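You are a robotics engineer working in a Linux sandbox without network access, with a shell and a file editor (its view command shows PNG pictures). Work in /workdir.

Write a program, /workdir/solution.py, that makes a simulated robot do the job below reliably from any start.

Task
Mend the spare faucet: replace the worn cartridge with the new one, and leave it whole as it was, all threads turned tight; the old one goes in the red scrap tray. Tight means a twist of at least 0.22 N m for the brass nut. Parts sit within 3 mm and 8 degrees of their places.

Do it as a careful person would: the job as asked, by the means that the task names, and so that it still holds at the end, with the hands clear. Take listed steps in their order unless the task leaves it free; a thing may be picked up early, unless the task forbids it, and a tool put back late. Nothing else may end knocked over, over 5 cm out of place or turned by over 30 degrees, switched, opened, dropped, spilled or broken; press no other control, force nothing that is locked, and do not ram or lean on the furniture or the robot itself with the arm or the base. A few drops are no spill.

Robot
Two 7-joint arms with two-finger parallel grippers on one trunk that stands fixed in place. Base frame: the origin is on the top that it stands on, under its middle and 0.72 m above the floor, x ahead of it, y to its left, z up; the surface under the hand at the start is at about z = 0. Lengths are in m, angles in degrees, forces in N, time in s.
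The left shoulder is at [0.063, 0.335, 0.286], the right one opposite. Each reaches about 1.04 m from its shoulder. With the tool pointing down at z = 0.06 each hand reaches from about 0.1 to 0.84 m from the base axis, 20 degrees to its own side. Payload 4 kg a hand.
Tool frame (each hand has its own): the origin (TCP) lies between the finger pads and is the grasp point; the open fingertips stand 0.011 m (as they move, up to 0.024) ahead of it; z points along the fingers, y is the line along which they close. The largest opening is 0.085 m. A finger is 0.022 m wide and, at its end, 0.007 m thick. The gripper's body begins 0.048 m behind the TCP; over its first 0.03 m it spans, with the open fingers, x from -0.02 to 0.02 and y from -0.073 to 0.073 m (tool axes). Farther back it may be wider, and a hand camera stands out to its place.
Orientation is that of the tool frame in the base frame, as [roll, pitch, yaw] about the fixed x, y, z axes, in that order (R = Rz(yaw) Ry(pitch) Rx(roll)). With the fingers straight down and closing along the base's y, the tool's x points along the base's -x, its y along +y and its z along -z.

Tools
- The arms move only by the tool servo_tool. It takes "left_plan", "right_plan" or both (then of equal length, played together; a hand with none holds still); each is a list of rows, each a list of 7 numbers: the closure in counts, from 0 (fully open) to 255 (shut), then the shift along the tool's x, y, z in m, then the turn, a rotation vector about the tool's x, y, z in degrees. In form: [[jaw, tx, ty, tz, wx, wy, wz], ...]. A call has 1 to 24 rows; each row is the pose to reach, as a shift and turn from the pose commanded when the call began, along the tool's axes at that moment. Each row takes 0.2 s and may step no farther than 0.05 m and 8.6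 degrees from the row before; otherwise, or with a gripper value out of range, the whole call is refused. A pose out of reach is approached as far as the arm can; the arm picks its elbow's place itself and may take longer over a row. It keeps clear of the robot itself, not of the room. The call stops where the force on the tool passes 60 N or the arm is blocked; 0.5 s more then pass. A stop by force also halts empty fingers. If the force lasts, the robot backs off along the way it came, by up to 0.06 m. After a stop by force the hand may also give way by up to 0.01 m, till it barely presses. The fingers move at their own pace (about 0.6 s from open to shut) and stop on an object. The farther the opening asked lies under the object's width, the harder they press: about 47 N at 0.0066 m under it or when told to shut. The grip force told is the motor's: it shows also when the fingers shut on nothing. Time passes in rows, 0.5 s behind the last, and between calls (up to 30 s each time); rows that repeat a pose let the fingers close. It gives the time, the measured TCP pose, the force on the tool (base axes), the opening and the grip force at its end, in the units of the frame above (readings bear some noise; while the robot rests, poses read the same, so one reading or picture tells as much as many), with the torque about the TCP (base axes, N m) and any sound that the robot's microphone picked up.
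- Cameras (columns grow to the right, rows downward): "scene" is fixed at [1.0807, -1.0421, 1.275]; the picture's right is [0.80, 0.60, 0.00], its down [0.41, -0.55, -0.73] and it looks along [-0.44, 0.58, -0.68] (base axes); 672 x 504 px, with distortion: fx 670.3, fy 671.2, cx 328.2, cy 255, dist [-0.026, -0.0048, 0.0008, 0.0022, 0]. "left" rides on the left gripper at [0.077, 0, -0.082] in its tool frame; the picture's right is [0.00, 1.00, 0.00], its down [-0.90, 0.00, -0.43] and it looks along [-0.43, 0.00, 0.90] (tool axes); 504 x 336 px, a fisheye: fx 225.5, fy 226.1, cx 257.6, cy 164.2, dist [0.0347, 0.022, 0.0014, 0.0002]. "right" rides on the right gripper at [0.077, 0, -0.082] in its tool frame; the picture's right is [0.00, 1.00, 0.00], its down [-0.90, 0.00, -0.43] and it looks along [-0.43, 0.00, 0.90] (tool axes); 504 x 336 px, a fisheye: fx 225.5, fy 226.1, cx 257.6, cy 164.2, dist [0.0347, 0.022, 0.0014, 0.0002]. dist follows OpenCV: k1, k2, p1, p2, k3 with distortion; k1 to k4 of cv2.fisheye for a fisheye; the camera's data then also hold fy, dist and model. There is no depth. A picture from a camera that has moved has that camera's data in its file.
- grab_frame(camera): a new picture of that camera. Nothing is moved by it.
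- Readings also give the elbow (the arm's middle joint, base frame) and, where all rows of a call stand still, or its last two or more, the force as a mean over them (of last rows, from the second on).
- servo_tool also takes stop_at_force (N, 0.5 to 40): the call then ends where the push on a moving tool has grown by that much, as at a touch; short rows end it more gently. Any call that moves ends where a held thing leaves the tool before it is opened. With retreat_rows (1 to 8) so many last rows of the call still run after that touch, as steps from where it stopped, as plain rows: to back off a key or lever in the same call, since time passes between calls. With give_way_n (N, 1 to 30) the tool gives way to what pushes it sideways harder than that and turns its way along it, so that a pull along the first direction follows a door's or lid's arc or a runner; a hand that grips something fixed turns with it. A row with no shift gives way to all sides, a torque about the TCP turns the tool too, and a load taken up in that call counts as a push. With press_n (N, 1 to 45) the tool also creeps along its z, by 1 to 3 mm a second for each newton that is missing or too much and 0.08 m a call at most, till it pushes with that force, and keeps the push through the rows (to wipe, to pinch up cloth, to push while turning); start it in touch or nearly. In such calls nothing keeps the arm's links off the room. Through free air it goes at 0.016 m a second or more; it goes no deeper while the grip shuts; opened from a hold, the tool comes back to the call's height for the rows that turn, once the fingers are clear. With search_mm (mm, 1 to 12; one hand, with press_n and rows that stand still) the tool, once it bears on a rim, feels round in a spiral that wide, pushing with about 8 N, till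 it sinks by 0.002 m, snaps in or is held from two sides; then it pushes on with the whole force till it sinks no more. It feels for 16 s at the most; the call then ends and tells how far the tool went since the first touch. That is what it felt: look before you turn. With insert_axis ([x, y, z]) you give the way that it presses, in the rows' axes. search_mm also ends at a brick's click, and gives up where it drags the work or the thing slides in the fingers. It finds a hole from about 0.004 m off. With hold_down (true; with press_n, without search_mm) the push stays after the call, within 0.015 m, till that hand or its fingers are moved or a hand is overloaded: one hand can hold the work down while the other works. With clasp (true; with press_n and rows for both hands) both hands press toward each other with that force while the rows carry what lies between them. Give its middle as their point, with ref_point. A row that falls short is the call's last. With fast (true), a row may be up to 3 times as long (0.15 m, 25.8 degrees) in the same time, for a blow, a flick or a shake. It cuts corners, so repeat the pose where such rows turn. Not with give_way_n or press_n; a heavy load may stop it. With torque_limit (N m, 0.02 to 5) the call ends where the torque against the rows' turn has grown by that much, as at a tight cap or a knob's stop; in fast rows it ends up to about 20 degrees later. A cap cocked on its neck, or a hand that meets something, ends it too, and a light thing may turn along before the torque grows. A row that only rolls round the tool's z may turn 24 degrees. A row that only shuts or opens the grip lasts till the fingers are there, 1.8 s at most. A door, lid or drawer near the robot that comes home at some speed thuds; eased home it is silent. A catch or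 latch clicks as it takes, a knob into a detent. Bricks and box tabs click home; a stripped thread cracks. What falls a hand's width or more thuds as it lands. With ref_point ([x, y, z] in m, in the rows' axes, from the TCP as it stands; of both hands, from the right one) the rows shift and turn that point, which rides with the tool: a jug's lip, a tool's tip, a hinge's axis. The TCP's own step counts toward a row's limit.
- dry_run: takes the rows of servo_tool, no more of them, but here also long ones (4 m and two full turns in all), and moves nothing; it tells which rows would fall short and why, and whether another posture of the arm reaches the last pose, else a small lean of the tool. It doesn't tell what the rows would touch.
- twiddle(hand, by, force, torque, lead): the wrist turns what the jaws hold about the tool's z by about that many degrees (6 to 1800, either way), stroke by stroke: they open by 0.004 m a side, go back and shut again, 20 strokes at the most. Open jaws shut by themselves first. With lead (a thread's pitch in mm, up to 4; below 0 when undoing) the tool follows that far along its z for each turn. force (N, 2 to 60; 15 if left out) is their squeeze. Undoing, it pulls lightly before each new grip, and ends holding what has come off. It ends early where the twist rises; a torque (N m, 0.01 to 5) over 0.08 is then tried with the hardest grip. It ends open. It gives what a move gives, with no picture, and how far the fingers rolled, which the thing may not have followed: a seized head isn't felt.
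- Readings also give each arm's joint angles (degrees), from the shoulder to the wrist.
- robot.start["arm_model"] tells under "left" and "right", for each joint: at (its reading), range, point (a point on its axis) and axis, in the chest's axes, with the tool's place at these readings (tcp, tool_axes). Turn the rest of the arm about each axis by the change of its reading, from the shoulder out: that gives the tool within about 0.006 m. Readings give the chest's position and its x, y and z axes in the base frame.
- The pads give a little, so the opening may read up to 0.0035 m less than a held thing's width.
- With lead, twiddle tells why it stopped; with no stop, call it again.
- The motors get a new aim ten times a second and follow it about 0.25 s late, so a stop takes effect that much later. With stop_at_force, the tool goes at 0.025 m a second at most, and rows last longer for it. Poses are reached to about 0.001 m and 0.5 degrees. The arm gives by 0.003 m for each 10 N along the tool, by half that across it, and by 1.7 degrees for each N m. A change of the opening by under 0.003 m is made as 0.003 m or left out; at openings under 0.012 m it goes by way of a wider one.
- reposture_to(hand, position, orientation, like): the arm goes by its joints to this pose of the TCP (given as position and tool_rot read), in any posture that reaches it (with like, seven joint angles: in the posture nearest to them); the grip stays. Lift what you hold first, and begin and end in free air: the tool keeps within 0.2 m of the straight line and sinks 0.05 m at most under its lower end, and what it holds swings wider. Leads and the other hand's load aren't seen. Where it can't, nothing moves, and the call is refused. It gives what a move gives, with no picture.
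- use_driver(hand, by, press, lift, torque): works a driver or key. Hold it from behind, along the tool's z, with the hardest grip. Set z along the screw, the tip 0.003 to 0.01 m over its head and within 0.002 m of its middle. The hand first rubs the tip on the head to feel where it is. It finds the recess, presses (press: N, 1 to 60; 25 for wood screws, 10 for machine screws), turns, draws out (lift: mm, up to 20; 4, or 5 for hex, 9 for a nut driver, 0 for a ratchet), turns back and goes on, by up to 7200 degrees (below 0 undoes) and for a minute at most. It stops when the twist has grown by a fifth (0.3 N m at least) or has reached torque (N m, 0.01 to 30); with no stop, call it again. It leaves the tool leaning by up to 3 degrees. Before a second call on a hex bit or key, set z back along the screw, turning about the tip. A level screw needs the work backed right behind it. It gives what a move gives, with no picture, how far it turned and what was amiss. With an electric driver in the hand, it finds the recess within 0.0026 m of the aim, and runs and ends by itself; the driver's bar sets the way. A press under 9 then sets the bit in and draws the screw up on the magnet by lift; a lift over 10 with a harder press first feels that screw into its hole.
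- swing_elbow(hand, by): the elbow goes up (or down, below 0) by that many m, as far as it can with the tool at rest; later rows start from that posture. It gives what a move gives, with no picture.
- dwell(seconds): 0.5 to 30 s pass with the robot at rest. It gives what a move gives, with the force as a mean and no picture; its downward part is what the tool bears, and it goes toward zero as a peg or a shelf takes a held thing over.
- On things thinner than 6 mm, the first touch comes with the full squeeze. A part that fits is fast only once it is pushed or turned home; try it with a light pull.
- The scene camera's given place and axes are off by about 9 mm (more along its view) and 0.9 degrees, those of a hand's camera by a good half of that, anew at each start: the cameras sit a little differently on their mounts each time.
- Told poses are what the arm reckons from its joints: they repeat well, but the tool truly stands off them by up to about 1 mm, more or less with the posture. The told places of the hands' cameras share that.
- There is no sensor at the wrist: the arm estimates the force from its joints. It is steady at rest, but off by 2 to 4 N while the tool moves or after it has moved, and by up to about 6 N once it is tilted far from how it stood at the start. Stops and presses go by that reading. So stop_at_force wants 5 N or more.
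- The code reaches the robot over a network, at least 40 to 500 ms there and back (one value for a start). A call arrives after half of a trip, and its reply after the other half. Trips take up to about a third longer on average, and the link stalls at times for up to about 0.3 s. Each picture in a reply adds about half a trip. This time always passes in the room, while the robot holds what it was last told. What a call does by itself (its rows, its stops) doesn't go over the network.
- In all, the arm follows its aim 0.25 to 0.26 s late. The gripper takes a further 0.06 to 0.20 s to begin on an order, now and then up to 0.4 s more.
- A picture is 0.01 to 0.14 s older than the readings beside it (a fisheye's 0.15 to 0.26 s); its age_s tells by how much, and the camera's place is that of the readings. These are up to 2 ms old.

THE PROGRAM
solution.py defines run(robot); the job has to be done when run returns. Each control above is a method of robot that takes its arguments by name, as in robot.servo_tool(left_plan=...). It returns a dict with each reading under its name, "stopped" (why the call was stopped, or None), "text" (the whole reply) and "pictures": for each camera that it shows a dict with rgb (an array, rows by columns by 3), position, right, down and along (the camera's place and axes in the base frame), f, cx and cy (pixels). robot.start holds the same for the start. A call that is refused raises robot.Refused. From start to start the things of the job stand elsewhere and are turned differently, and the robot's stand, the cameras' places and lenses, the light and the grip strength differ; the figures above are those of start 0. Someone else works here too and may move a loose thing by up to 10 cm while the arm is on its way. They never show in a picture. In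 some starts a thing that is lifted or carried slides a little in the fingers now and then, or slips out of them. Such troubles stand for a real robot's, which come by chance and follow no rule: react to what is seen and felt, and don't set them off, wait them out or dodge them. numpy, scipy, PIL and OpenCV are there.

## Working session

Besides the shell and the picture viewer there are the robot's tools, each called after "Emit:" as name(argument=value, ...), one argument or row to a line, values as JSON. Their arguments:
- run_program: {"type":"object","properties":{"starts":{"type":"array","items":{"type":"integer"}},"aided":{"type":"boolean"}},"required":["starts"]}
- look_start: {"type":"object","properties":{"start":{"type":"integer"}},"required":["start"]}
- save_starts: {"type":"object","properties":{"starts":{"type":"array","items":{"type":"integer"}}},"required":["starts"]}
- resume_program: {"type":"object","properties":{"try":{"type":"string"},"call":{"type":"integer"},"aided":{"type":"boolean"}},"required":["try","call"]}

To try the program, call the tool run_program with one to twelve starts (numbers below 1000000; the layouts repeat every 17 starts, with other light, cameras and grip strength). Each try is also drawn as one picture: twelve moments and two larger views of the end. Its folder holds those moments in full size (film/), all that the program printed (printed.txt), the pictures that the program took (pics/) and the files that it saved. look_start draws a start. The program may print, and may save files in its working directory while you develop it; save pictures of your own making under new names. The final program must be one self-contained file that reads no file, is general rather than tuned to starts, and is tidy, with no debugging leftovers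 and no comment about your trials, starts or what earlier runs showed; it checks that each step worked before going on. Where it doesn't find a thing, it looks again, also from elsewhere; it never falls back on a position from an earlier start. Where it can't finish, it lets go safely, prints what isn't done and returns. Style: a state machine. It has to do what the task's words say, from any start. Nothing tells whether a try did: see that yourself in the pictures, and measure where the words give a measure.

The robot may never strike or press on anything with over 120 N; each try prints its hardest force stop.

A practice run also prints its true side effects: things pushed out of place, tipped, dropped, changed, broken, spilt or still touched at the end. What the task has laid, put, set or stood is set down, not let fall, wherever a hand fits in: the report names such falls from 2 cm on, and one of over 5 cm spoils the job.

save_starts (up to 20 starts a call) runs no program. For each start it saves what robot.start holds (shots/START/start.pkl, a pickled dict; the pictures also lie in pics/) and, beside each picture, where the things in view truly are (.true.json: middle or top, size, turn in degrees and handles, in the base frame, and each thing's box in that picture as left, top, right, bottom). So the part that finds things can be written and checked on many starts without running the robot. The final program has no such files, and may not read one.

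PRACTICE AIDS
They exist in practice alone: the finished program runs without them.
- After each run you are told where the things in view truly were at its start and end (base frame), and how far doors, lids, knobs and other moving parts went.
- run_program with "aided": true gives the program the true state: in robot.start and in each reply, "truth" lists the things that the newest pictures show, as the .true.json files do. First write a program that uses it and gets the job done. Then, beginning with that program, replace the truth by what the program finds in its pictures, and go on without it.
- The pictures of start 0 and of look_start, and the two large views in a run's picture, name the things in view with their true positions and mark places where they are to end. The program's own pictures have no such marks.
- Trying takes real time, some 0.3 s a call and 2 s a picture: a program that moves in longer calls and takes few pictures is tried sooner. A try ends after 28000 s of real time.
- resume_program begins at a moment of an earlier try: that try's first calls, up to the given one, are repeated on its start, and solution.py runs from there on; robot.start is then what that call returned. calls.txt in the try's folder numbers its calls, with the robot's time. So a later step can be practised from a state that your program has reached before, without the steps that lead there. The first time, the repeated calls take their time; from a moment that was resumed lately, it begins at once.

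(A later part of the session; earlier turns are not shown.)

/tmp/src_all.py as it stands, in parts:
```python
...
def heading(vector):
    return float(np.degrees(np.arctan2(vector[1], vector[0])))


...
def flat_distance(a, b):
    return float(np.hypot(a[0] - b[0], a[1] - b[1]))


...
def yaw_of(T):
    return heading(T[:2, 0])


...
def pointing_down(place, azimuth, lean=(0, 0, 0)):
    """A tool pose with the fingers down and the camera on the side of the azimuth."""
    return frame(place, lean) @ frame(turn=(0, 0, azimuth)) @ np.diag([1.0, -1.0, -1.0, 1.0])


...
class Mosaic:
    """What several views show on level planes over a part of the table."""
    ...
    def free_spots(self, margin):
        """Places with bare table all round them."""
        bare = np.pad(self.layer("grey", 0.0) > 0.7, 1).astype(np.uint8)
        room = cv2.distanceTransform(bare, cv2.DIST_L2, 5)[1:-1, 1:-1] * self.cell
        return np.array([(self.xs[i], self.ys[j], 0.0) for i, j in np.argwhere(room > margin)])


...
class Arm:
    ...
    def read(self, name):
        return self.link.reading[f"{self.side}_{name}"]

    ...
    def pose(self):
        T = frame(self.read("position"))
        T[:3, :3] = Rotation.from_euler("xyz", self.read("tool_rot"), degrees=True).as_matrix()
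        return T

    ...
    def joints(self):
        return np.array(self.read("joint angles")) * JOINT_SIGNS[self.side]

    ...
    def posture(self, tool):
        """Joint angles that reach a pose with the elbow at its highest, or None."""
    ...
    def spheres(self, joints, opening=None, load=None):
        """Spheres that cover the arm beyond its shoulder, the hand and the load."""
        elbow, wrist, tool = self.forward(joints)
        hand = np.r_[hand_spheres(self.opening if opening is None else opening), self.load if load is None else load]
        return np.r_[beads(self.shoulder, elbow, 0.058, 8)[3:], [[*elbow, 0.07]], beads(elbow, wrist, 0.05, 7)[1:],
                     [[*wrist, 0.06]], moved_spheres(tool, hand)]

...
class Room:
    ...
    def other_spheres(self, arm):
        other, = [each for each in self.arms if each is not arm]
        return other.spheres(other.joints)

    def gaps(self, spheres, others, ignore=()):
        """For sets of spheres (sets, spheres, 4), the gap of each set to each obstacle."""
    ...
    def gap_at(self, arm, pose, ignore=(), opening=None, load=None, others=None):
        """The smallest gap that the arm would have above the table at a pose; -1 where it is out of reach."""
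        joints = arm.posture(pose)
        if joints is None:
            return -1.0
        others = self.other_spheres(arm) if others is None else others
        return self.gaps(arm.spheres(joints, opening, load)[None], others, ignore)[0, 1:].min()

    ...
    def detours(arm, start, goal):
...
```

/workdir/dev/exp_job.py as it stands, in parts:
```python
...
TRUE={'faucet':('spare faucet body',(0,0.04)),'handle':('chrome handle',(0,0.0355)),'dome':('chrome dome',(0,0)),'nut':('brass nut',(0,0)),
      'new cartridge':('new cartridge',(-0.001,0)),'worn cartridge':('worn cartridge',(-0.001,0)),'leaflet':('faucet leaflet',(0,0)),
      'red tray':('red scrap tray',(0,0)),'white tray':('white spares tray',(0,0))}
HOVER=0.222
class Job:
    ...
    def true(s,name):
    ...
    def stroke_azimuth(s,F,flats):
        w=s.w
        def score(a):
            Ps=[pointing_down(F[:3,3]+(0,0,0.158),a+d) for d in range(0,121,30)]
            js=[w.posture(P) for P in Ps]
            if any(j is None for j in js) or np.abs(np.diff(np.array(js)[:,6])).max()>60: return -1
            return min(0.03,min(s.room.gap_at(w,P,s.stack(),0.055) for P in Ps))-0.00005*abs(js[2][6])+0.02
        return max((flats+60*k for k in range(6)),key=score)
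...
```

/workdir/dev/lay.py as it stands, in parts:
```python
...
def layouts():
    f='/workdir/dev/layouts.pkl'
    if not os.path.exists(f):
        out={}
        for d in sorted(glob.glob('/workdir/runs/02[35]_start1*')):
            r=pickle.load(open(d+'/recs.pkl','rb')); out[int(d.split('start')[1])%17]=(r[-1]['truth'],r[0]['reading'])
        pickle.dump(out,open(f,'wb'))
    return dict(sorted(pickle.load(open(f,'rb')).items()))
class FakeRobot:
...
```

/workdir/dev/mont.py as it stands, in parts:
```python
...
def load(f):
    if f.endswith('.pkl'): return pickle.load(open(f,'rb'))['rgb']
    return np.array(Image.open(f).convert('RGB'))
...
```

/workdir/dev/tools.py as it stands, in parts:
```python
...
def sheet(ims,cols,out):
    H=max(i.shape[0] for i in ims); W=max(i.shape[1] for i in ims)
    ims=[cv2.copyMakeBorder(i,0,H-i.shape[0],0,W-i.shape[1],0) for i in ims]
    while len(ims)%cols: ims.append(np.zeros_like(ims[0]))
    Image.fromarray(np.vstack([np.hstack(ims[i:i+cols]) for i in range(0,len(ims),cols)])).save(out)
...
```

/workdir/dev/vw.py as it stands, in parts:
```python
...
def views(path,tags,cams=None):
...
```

View /tmp/a.png

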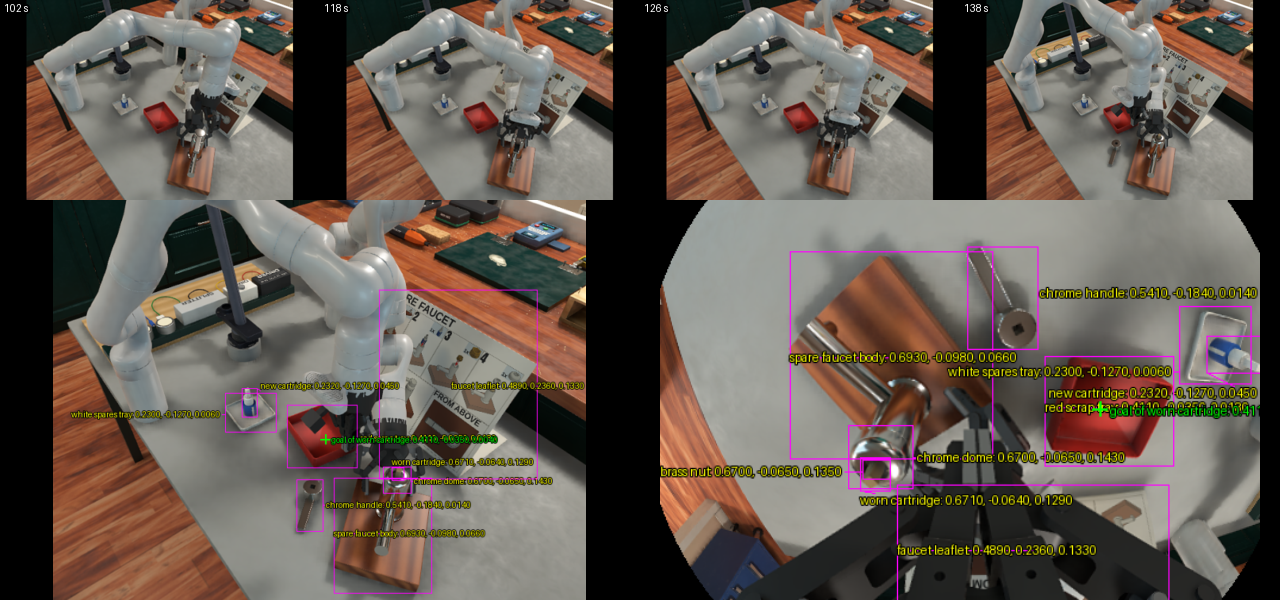

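```bash
cd /workdir; cat > /tmp/f.py <<'E'
import sys; sys.path.insert(0,'/workdir/dev')
from vw import *
exec(open('/workdir/dev/exp_job.py').read())
def restore(run,side,mounted):
    R=pickle.load(open(f'/workdir/runs/{run}/recs.pkl','rb')); r=R[-1]
    j=Job(FakeRobot({**layouts()[0][1],**r['reading']})); j.link.truth=r['truth']; j.mounted=set(mounted)
    j.w,j.h=j.arms if side=='left' else j.arms[::-1]
    for n in TRUE:
        try: j.things[n]=j.true(n)
        except Trouble: pass
    j.free=Mosaic(views(f'/workdir/runs/{run}/recs.pkl',('survey',)),(-0.25,-0.9),(1.1,0.9),0.01).free_spots(0.05)
    return j
for run in('032_start136','032_start139'):
    j=restore(run,'right',('nut','worn cartridge')); w=j.w; F=j.things['faucet']; a=j.stroke_azimuth(F,yaw_of(F))
    goal=pointing_down(F[:3,3]+(0,0,HOVER),a+0); O=j.room.other_spheres(w)
    print(run,'a',a,'q',w.joints.round(),'goal',w.posture(goal).round(),'holder az',heading(j.h.pose[:3,3]-F[:3,3]))
    print(' start gaps',j.room.gaps(w.spheres(w.joints)[None],O).min().round(3),'goal',j.room.gaps(w.spheres(w.posture(goal))[None],O).round(3)[0,-1:],j.room.gap_at(w,goal))
    for vias in list(j.room.detours(w,w.pose,goal))[:8]:
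        if any(T is None for T in vias): continue
        ps=[w.joints]+[w.posture(T) for T in vias+[goal]]
        print('  ',[j.room.gaps(np.array([w.spheres(q) for q in np.linspace(a,b,20)]),O)[:,-1].min().round(3) for a,b in zip(ps,ps[1:])])
j=restore('032_start144','left',('dome','nut','worn cartridge')); w=j.w; del j.things['handle']; F=j.things['faucet']
print(len(j.free),[p[:2].round(2).tolist() for p in j.free[::60] if 0.27<flat_distance(w.shoulder,p)<0.66])
E
python3 /tmp/f.py
```

```text
032_start136 a -25.000000000000004 q [  44.   34.    0.  104.   -0.   42. -131.] goal [24. 39.  0. 67.  0. 75. 49.] holder az 122.71077110943413
 start gaps 0.018 goal [0.075] 0.05260287527778652
   [np.float64(0.013), np.float64(0.03)]
   [np.float64(0.013), np.float64(0.032), np.float64(0.043)]
   [np.float64(0.013), np.float64(0.031), np.float64(0.045)]
   [np.float64(0.011), np.float64(0.043), np.float64(0.075)]
   [np.float64(0.011), np.float64(0.044), np.float64(0.08), np.float64(0.075)]
   [np.float64(0.011), np.float64(0.036), np.float64(0.085), np.float64(0.075)]
   [np.float64(0.007), np.float64(0.047), np.float64(0.075)]
   [np.float64(0.013), np.float64(-0.002), np.float64(0.025)]
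032_start139 a -26.999999999999993 q [  45.   38.    4.   95.   -3.   47. -124.] goal [27. 56.  0. 33.  0. 91. 54.] holder az 137.09972540889132
 start gaps 0.024 goal [0.084] 0.05281061281212911
   [np.float64(0.002), np.float64(-0.004)]
   [np.float64(0.002), np.float64(0.013), np.float64(0.031)]
   [np.float64(0.002), np.float64(-0.002), np.float64(0.038)]
   [np.float64(-0.002), np.float64(0.0), np.float64(0.084)]
   [np.float64(-0.002), np.float64(0.016), np.float64(0.071), np.float64(0.084)]
   [np.float64(-0.002), np.float64(0.003), np.float64(0.077), np.float64(0.084)]
   [np.float64(-0.006), np.float64(0.01), np.float64(0.084)]
   [np.float64(0.002), np.float64(-0.017), np.float64(0.012)]
4556 [[-0.14, -0.27], [-0.13, -0.2], [-0.12, -0.11], [-0.08, -0.29], [-0.07, -0.17], [-0.03, -0.31], [-0.02, -0.2], [0.02, -0.29], [0.03, -0.16], [0.04, -0.05], [0.11, -0.29], [0.12, -0.17], [0.15, -0.24], [0.19, -0.21], [0.23, 0.02], [0.31, -0.02], [0.33, 0.0], [0.35, 0.0], [0.37, 0.0], [0.39, 0.08], [0.44, -0.03], [0.47, -0.18], [0.48, -0.09]]
```

```bash
cd /workdir; cat > /tmp/v.py <<'E'
import sys; sys.path.insert(0,'dev')
from tools import *
ims=[]
for run in('032_start138','032_start142','032_start143','032_start145','029_start120'):
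    R=pickle.load(open(f'runs/{run}/recs.pkl','rb'))
    for tag,box in(('parked handle',(180,30,330,230)),('parked dome',(205,115,305,215)),('parked nut',(205,115,305,215)),('pre new cartridge',(195,110,315,260))):
        r=[x for x in R if x['tag']==tag][-1]; im=r['picture']['rgb'][box[1]:box[3],box[0]:box[2]]
        k=300/im.shape[0]; ims.append(cv2.resize(im,None,fx=k,fy=k,interpolation=cv2.INTER_CUBIC))
ims=[ims[i*4+j] for j in range(4) for i in range(5)]
sheet(ims,5,'/tmp/a.png')
E
python3 /tmp/v.py
```

```text
(no output)
```

View /tmp/a.png

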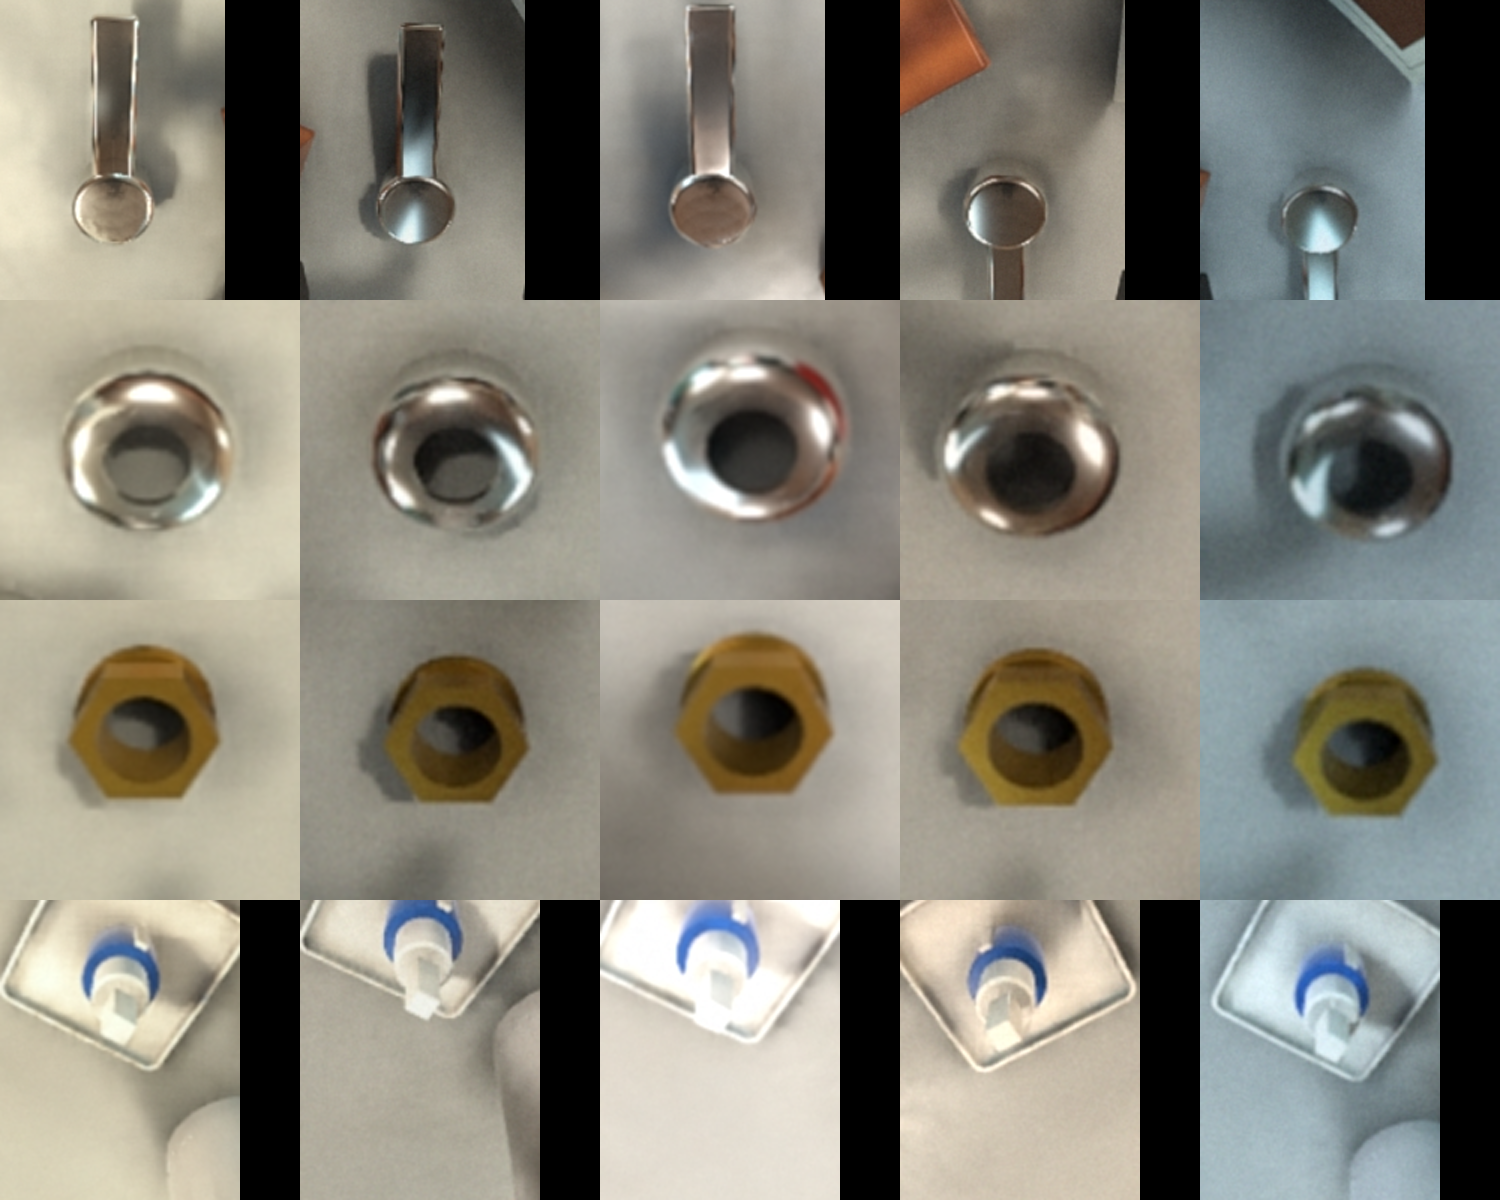

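```bash
cd /workdir && ls && ls dev dev/src && wc -l dev/src/*.py dev/*.py && cat dev/src/00_head.py dev/src/10_geometry.py dev/src/20_things.py
```

```text
__pycache__
dev
pics
runs
shots
solution.py
start0
dev:
base.py
build.sh
exp_collect.py
exp_job.py
exp_repo.py
kin.py
lay.py
layouts.pkl
mont.py
src
tools.py
vw.py

dev/src:
00_head.py
10_geometry.py
20_things.py
30_view.py
35_search.py
50_arm.py
60_room.py
   20 dev/src/00_head.py
   66 dev/src/10_geometry.py
   61 dev/src/20_things.py
   95 dev/src/30_view.py
   89 dev/src/35_search.py
  188 dev/src/50_arm.py
  101 dev/src/60_room.py
   55 dev/base.py
   41 dev/exp_collect.py
  247 dev/exp_job.py
   12 dev/exp_repo.py
   35 dev/kin.py
   34 dev/lay.py
   19 dev/mont.py
   39 dev/tools.py
   23 dev/vw.py
 1125 total
"""Replace the cartridge of the spare faucet.

One arm works from above while the other holds the faucet's board down.
The program is a state machine; see Job.
"""
from dataclasses import dataclass
from itertools import islice, product

import cv2
import numpy as np
from scipy.spatial import ConvexHull
from scipy.spatial.transform import Rotation


class Trouble(Exception):
    """A step did not work out."""


class Refusal(Trouble):
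    """The robot turned a call down and did not move."""


# ---------------------------------------------------------------- geometry

UP = np.array([0.0, 0.0, 1.0])


def wrap(angle, period=360.0):
    return (angle + period / 2) % period - period / 2


def heading(vector):
    return float(np.degrees(np.arctan2(vector[1], vector[0])))


def direction(azimuth):
    a = np.radians(azimuth)
    return np.array([np.cos(a), np.sin(a), 0.0])


def flat_distance(a, b):
    return float(np.hypot(a[0] - b[0], a[1] - b[1]))


def frame(shift=(0, 0, 0), turn=(0, 0, 0)):
    """The 4 x 4 transform of a shift and a rotation vector in degrees."""
    T = np.eye(4)
    T[:3, :3] = cv2.Rodrigues(np.radians(np.asarray(turn, float)))[0]
    T[:3, 3] = shift
    return T


def standing(x, y, z=0.0, yaw=0.0):
    return frame((x, y, z), (0, 0, yaw))


def inverse(T):
    result = np.eye(4)
    result[:3, :3] = T[:3, :3].T
    result[:3, 3] = -T[:3, :3].T @ T[:3, 3]
    return result


def apply(T, points):
    return np.asarray(points) @ T[:3, :3].T + T[:3, 3]


def place_of(T):
    return T[:3, 3].copy()


def yaw_of(T):
    return heading(T[:2, 0])


def turn_of(T):
    return Rotation.from_matrix(T[:3, :3]).as_rotvec(degrees=True)


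def raised(T, height):
    return frame((0, 0, height)) @ T


def pointing_down(place, azimuth, lean=(0, 0, 0)):
    """A tool pose with the fingers down and the camera on the side of the azimuth."""
    return frame(place, lean) @ frame(turn=(0, 0, azimuth)) @ np.diag([1.0, -1.0, -1.0, 1.0])


# ---------------------------------------------------------------- the things
# Each has its origin under its middle (faucet and handle: under the column's axis).
# Spout, lever and the leaflet's face point along -y; the cartridge's key points along +x.

BOARD_TOP = 0.034
LEAFLET_SHEET = frame((0, -0.0965, 0), (60, 0, 0))


def block(centre, size, placed=np.eye(4)):
    """An obstacle: a box as (pose, half sizes, rounding)."""
    return placed @ frame(centre), np.array(size) / 2, 0.0


def rod(start, end, radius):
    """An obstacle: a rod with round ends, in the same form as a block."""
    axis = np.subtract(end, start, dtype=float)
    T = frame(np.add(start, end) / 2)
    T[:3, :3] = Rotation.align_vectors([axis], [UP])[0].as_matrix()
    return T, np.array([0, 0, np.linalg.norm(axis) / 2]), radius


BULK = {
    "faucet": [block((0, -0.04, BOARD_TOP / 2), (0.16, 0.2, BOARD_TOP)), block((0, 0, 0.083), (0.046, 0.046, 0.098)),
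               rod((0, 0, 0.075), (0, -0.115, 0.1), 0.015)],
    "handle": [block((0, 0, 0.017), (0.04, 0.04, 0.034)), block((0, -0.05, 0.027), (0.02, 0.085, 0.016))],
    "dome": [block((0, 0, 0.011), (0.046, 0.046, 0.022))],
    "nut": [block((0, 0, 0.011), (0.038, 0.038, 0.022))],
    "new cartridge": [rod((0, 0, 0.018), (0, 0, 0.064), 0.018)],
    "worn cartridge": [rod((0, 0, 0.018), (0, 0, 0.064), 0.018)],
    "white tray": [block((0, 0, 0.006), (0.1, 0.1, 0.012))],
    "red tray": [block((0, 0, 0.0175), (0.15, 0.12, 0.035))],
    "leaflet": [block((0, 0.153, -0.004), (0.43, 0.31, 0.016), LEAFLET_SHEET), block((0, 0.04, 0.06), (0.42, 0.12, 0.12))],
}


@dataclass(frozen=True)
class Part:
    """A part of the faucet and how it is gripped."""
    name: str
    seat: float         # height of its foot when it is home
    grip: float         # from its foot up to the grasp point
    width: float        # between the jaws
    azimuths: tuple     # where the hand's camera may stand, in the part's frame
    leans: tuple        # how far the hand may lean about the line along which it closes
    spheres: tuple      # cover it while it is carried

    def grasps(self):
        """Tool poses in the part's frame."""
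        return [pointing_down((0, 0, self.grip), azimuth, lean * direction(azimuth + 90))
                for lean, azimuth in product(self.leans, self.azimuths)]


ALL_ROUND = tuple(range(-180, 180, 30))
HANDLE = Part("handle", 0.156, 0.0225, 0.042, (-90, 90, -70, -110, 70, 110), (0,),
              ((0, 0, 0.02, 0.024), (0, -0.035, 0.028, 0.014), (0, -0.06, 0.028, 0.014), (0, -0.083, 0.028, 0.014)))
DOME = Part("dome", 0.132, 0.0225, 0.049, ALL_ROUND, (0,), ((0, 0, 0.022, 0.027),))
NUT = Part("nut", 0.124, 0.034, 0.0356, ALL_ROUND[::2], (0,), ((0, 0, 0.02, 0.024),))
WORN, NEW = (Part(name, 0.088, 0.07, 0.024, ALL_ROUND, (0, 6, -6, 12, -12, 18, -18),
                  ((0, 0, 0.017, 0.021), (0, 0, 0.04, 0.019))) for name in ("worn cartridge", "new cartridge"))
```

```bash
cd /workdir && cat dev/src/30_view.py dev/src/35_search.py
```

```text
# ---------------------------------------------------------------- pictures

FISHEYE_LIMIT = np.radians(64)


def ramp(values, low, high):
    return np.clip((values - low) / (high - low), 0, 1)


def sample(image, pixels):
    """The image's values at pixels of any shape."""
    flat = np.nan_to_num(pixels, nan=-9).clip(-9, 9999).reshape(-1, 2).astype(np.float32)
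    rows = np.resize(flat, (-(-len(flat) // 1000), 1000, 2))
    values = cv2.remap(image, rows, None, cv2.INTER_LINEAR, borderMode=cv2.BORDER_REPLICATE)
    return values.reshape(-1, *image.shape[2:])[:len(flat)].reshape(pixels.shape[:-1] + image.shape[2:])


def tints(rgb):
    """The brightness of the well exposed pixels, and their log ratios of red and of blue to green."""
    pixels = cv2.blur(rgb.astype(np.float32), (5, 5))[::3, ::3].reshape(-1, 3) + 1
    pixels = pixels[(pixels.max(axis=1) > 60) & (pixels.max(axis=1) < 252)]
    return pixels[:, 1], np.log(pixels[:, ::2] / pixels[:, 1:2])


def commonest_tint(rgb):
    """The tint of the grey table, which shows the camera's colour cast."""
    counts, edges, _ = np.histogram2d(*tints(rgb)[1].T, bins=120, range=[(-0.6, 0.6)] * 2)
    counts = cv2.GaussianBlur(counts, (0, 0), 1.5)
    return edges[list(np.unravel_index(counts.argmax(), counts.shape))] + 0.005


class View:
    """A picture, its camera's pose, and maps of what its colours stand for."""

    def __init__(self, picture, cast):
        self.picture = picture
        self.told = frame(picture["position"])
        self.told[:3, :3] = Rotation.from_matrix(np.c_[picture["right"], picture["down"], picture["along"]]).as_matrix()
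        self.camera = self.told
        self.clear = np.ones(picture["rgb"].shape[:2], np.float32)
        brightness, tint = tints(picture["rgb"])
        neutral = brightness[np.linalg.norm(tint - cast, axis=1) < 0.05]
        table = np.exp([cast[0], 0, cast[1]]) * (np.median(neutral) if len(neutral) > 200 else 170)
        self.rgb = (picture["rgb"] / table).astype(np.float32)
        self.maps = self.colour_maps()

    def colour_maps(self):
        red, green, blue = np.log(cv2.GaussianBlur(self.rgb, (0, 0), 0.7) + 0.04).transpose(2, 0, 1)
        warm, cool, light = red - green, blue - green, self.rgb.mean(axis=2)
        return {
            "grey": ramp(np.hypot(warm, cool), 0.2, 0.12) * ramp(light, 0.3, 0.45),
            "wood": ramp(warm, 0.12, 0.25) * ramp(cool + 0.2 * warm, 0.02, -0.06) * ramp(cool + 1.6 * warm, -0.2, 0.0),
            "red": ramp(warm, 0.25, 0.5) * ramp(cool + 0.2 * warm, -0.04, 0.06),
            "blue": ramp(blue - red, 0.2, 0.5) * ramp(cool, 0.1, 0.25) * ramp(self.rgb[..., 2], 0.25, 0.4),
            "brass": ramp(cool, -0.25, -0.5) * ramp(cool + 1.6 * warm, 0.0, -0.2),
        }

    def project(self, points, camera=None):
        """Pixels of points; NaN for those that the lens does not take in."""
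        camera = self.camera if camera is None else camera
        x, y, z = np.moveaxis((points - camera[:3, 3]) @ camera[:3, :3], -1, 0)
        k = self.picture["dist"]
        if self.picture["model"] == "fisheye":
            radius = np.hypot(x, y) + 1e-9
            angle = np.arctan2(radius, z)
            scale = angle * np.polyval([*k[::-1], 1], angle ** 2) / radius
            scale = np.where(angle < FISHEYE_LIMIT, scale, np.nan)
            u, v = x * scale, y * scale
        else:
            z = np.where(z > np.hypot(x, y), z, np.nan)
            x, y = x / z, y / z
            r2 = x * x + y * y
            scale = np.polyval([k[4], k[1], k[0], 1], r2)
            u = x * scale + 2 * k[2] * x * y + k[3] * (r2 + 2 * x * x)
            v = y * scale + 2 * k[3] * x * y + k[2] * (r2 + 2 * y * y)
        return np.stack([self.picture["f"] * u + self.picture["cx"], self.picture["fy"] * v + self.picture["cy"]], -1)

    def hide(self, spheres):
        """Mark what lies behind these spheres as not seen."""
        turn = np.linspace(0, 2 * np.pi, 12, endpoint=False)[:, None]
        for *centre, radius in spheres:
            sight = centre - self.camera[:3, 3]
            if np.linalg.norm(sight) > 1.5 * radius:
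                across = np.linalg.svd(sight[None])[2][1:]
                outline = self.project(centre + 1.1 * radius * (np.cos(turn) * across[0] + np.sin(turn) * across[1]))
                outline = outline[~np.isnan(outline[:, 0])]
                if len(outline) > 2:
                    cv2.fillConvexPoly(self.clear, cv2.convexHull(outline.round().astype(np.int32)), 0)

    def sees(self, pixels):
        height, width = self.clear.shape
        inside = np.all((pixels > 2) & (pixels < (width - 3, height - 3)), axis=-1)
        return inside & (sample(self.clear, pixels) > 0.5)


# ---------------------------------------------------------------- searching the table

def spots(xs, ys, z):
    return np.array([(x, y, z) for x in xs for y in ys])


def border(half_x, half_y, z, centre_y=0.0):
    """The four sides of a rectangle, each as points."""
    xs, ys = np.linspace(-0.7, 0.7, 4) * half_x, np.linspace(-0.7, 0.7, 4) * half_y + centre_y
    return [spots([side * half_x], ys, z) for side in (1, -1)] + \
           [spots(xs, [centre_y + side * half_y], z) for side in (1, -1)]


def circle(radius, z, count=12, start=0.0):
    return np.array([radius * direction(a) + z * UP for a in start + np.arange(count) * 360 / count])


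def on_leaflet(*millimetres):
    return apply(LEAFLET_SHEET, np.c_[np.array(millimetres) / 1000, np.zeros(len(millimetres))])


# A pattern is a list of (colour, points); a thing stands where all of its groups of points show their colours.
PATTERNS = {
    "faucet": [("wood", side) for side in border(0.066, 0.086, BOARD_TOP, -0.04)]
              + [("grey", side) for side in border(0.105, 0.125, 0.017, -0.04)],
    "red tray": [("red", side) for side in border(0.064, 0.049, 0.025)] + [("red", spots([-0.02, 0.02], [0], 0.025))]
                + [("grey", side) for side in border(0.094, 0.079, 0.025)],
    "new cartridge": [("blue", circle(0.012, z, 6)) for z in (0.017, 0.034)] + [("grey", circle(0.042, 0.017))],
    "leaflet": [("wood", on_leaflet(*product((80, 130, 180), (v,)))) for v in (28, 104)]
               + [("wood", on_leaflet((-50, 45), (-20, 45), (10, 45))), ("wood", on_leaflet((-170, 185), (-145, 185))),
                  ("grey", on_leaflet((110, 66), (150, 66))), ("grey", on_leaflet((52, 28), (52, 66), (48, 104))),
                  ("grey", on_leaflet((-100, 28), (-100, 66), (-60, 104))), ("grey", on_leaflet((-190, 104), (-100, 104))),
                  ("grey", on_leaflet(*product((-100, 0, 100, 190), (230,)))),
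                  ("grey", on_leaflet(*product((-40, 40, 130), (0,))))],
}


class Mosaic:
    """What several views show on level planes over a part of the table."""

    def __init__(self, views, low, high, cell):
        self.views, self.cell = views, cell
        self.xs, self.ys = (np.arange(a, b, cell) for a, b in zip(low, high))
        self.layers = {}

    def layer(self, colour, z):
        """For each cell, the share of the views that show this colour there."""
        key = colour, round(z, 3)
        if key not in self.layers:
            points = np.stack([*np.meshgrid(self.xs, self.ys, indexing="ij"), np.full((len(self.xs), len(self.ys)), z)], -1)
            total, weights = np.zeros((2, *points.shape[:2]), np.float32)
            for view in self.views:
                pixels = view.project(points)
                sight = view.camera[:3, 3] - points
                weight = view.sees(pixels) * np.clip(sight[..., 2] / np.linalg.norm(sight, axis=-1), 0, 1) ** 2
                total += weight * sample(view.maps[colour], pixels)
                weights += weight
            self.layers[key] = (total + 0.002) / (weights + 0.01)
        return self.layers[key]

    def shifted(self, colour, point):
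        layer = self.layer(colour, point[2])
        move = np.float32([[1, 0, -point[1] / self.cell], [0, 1, -point[0] / self.cell]])
        return cv2.warpAffine(layer, move, layer.shape[::-1], borderValue=0.2)

    def scores(self, pattern, foot, yaw):
        """For each cell, how well a pattern fits there (0 to 1)."""
        groups = [np.mean([self.shifted(colour, point) for point in apply(standing(0, 0, foot, yaw), points)], axis=0)
                  for colour, points in pattern]
        return np.exp(np.mean(np.log(np.array(groups) + 0.02), axis=0))

    def free_spots(self, margin):
        """Places with bare table all round them."""
        bare = np.pad(self.layer("grey", 0.0) > 0.7, 1).astype(np.uint8)
        room = cv2.distanceTransform(bare, cv2.DIST_L2, 5)[1:-1, 1:-1] * self.cell
        return np.array([(self.xs[i], self.ys[j], 0.0) for i, j in np.argwhere(room > margin)])


def best_match(mosaics, pattern, yaws, foot=0.0):
    """The pose at which a pattern fits best, and how well; of several mosaics, those that show it count."""
    found = -1.0, None
    for yaw in yaws:
        scores = np.sum([mosaic.scores(pattern, foot, yaw) ** 4 for mosaic in mosaics], axis=0) ** 0.25
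        i, j = np.unravel_index(scores.argmax(), scores.shape)
        if scores[i, j] > found[0]:
            found = float(scores[i, j]), standing(mosaics[0].xs[i], mosaics[0].ys[j], foot, yaw)
    return found
```

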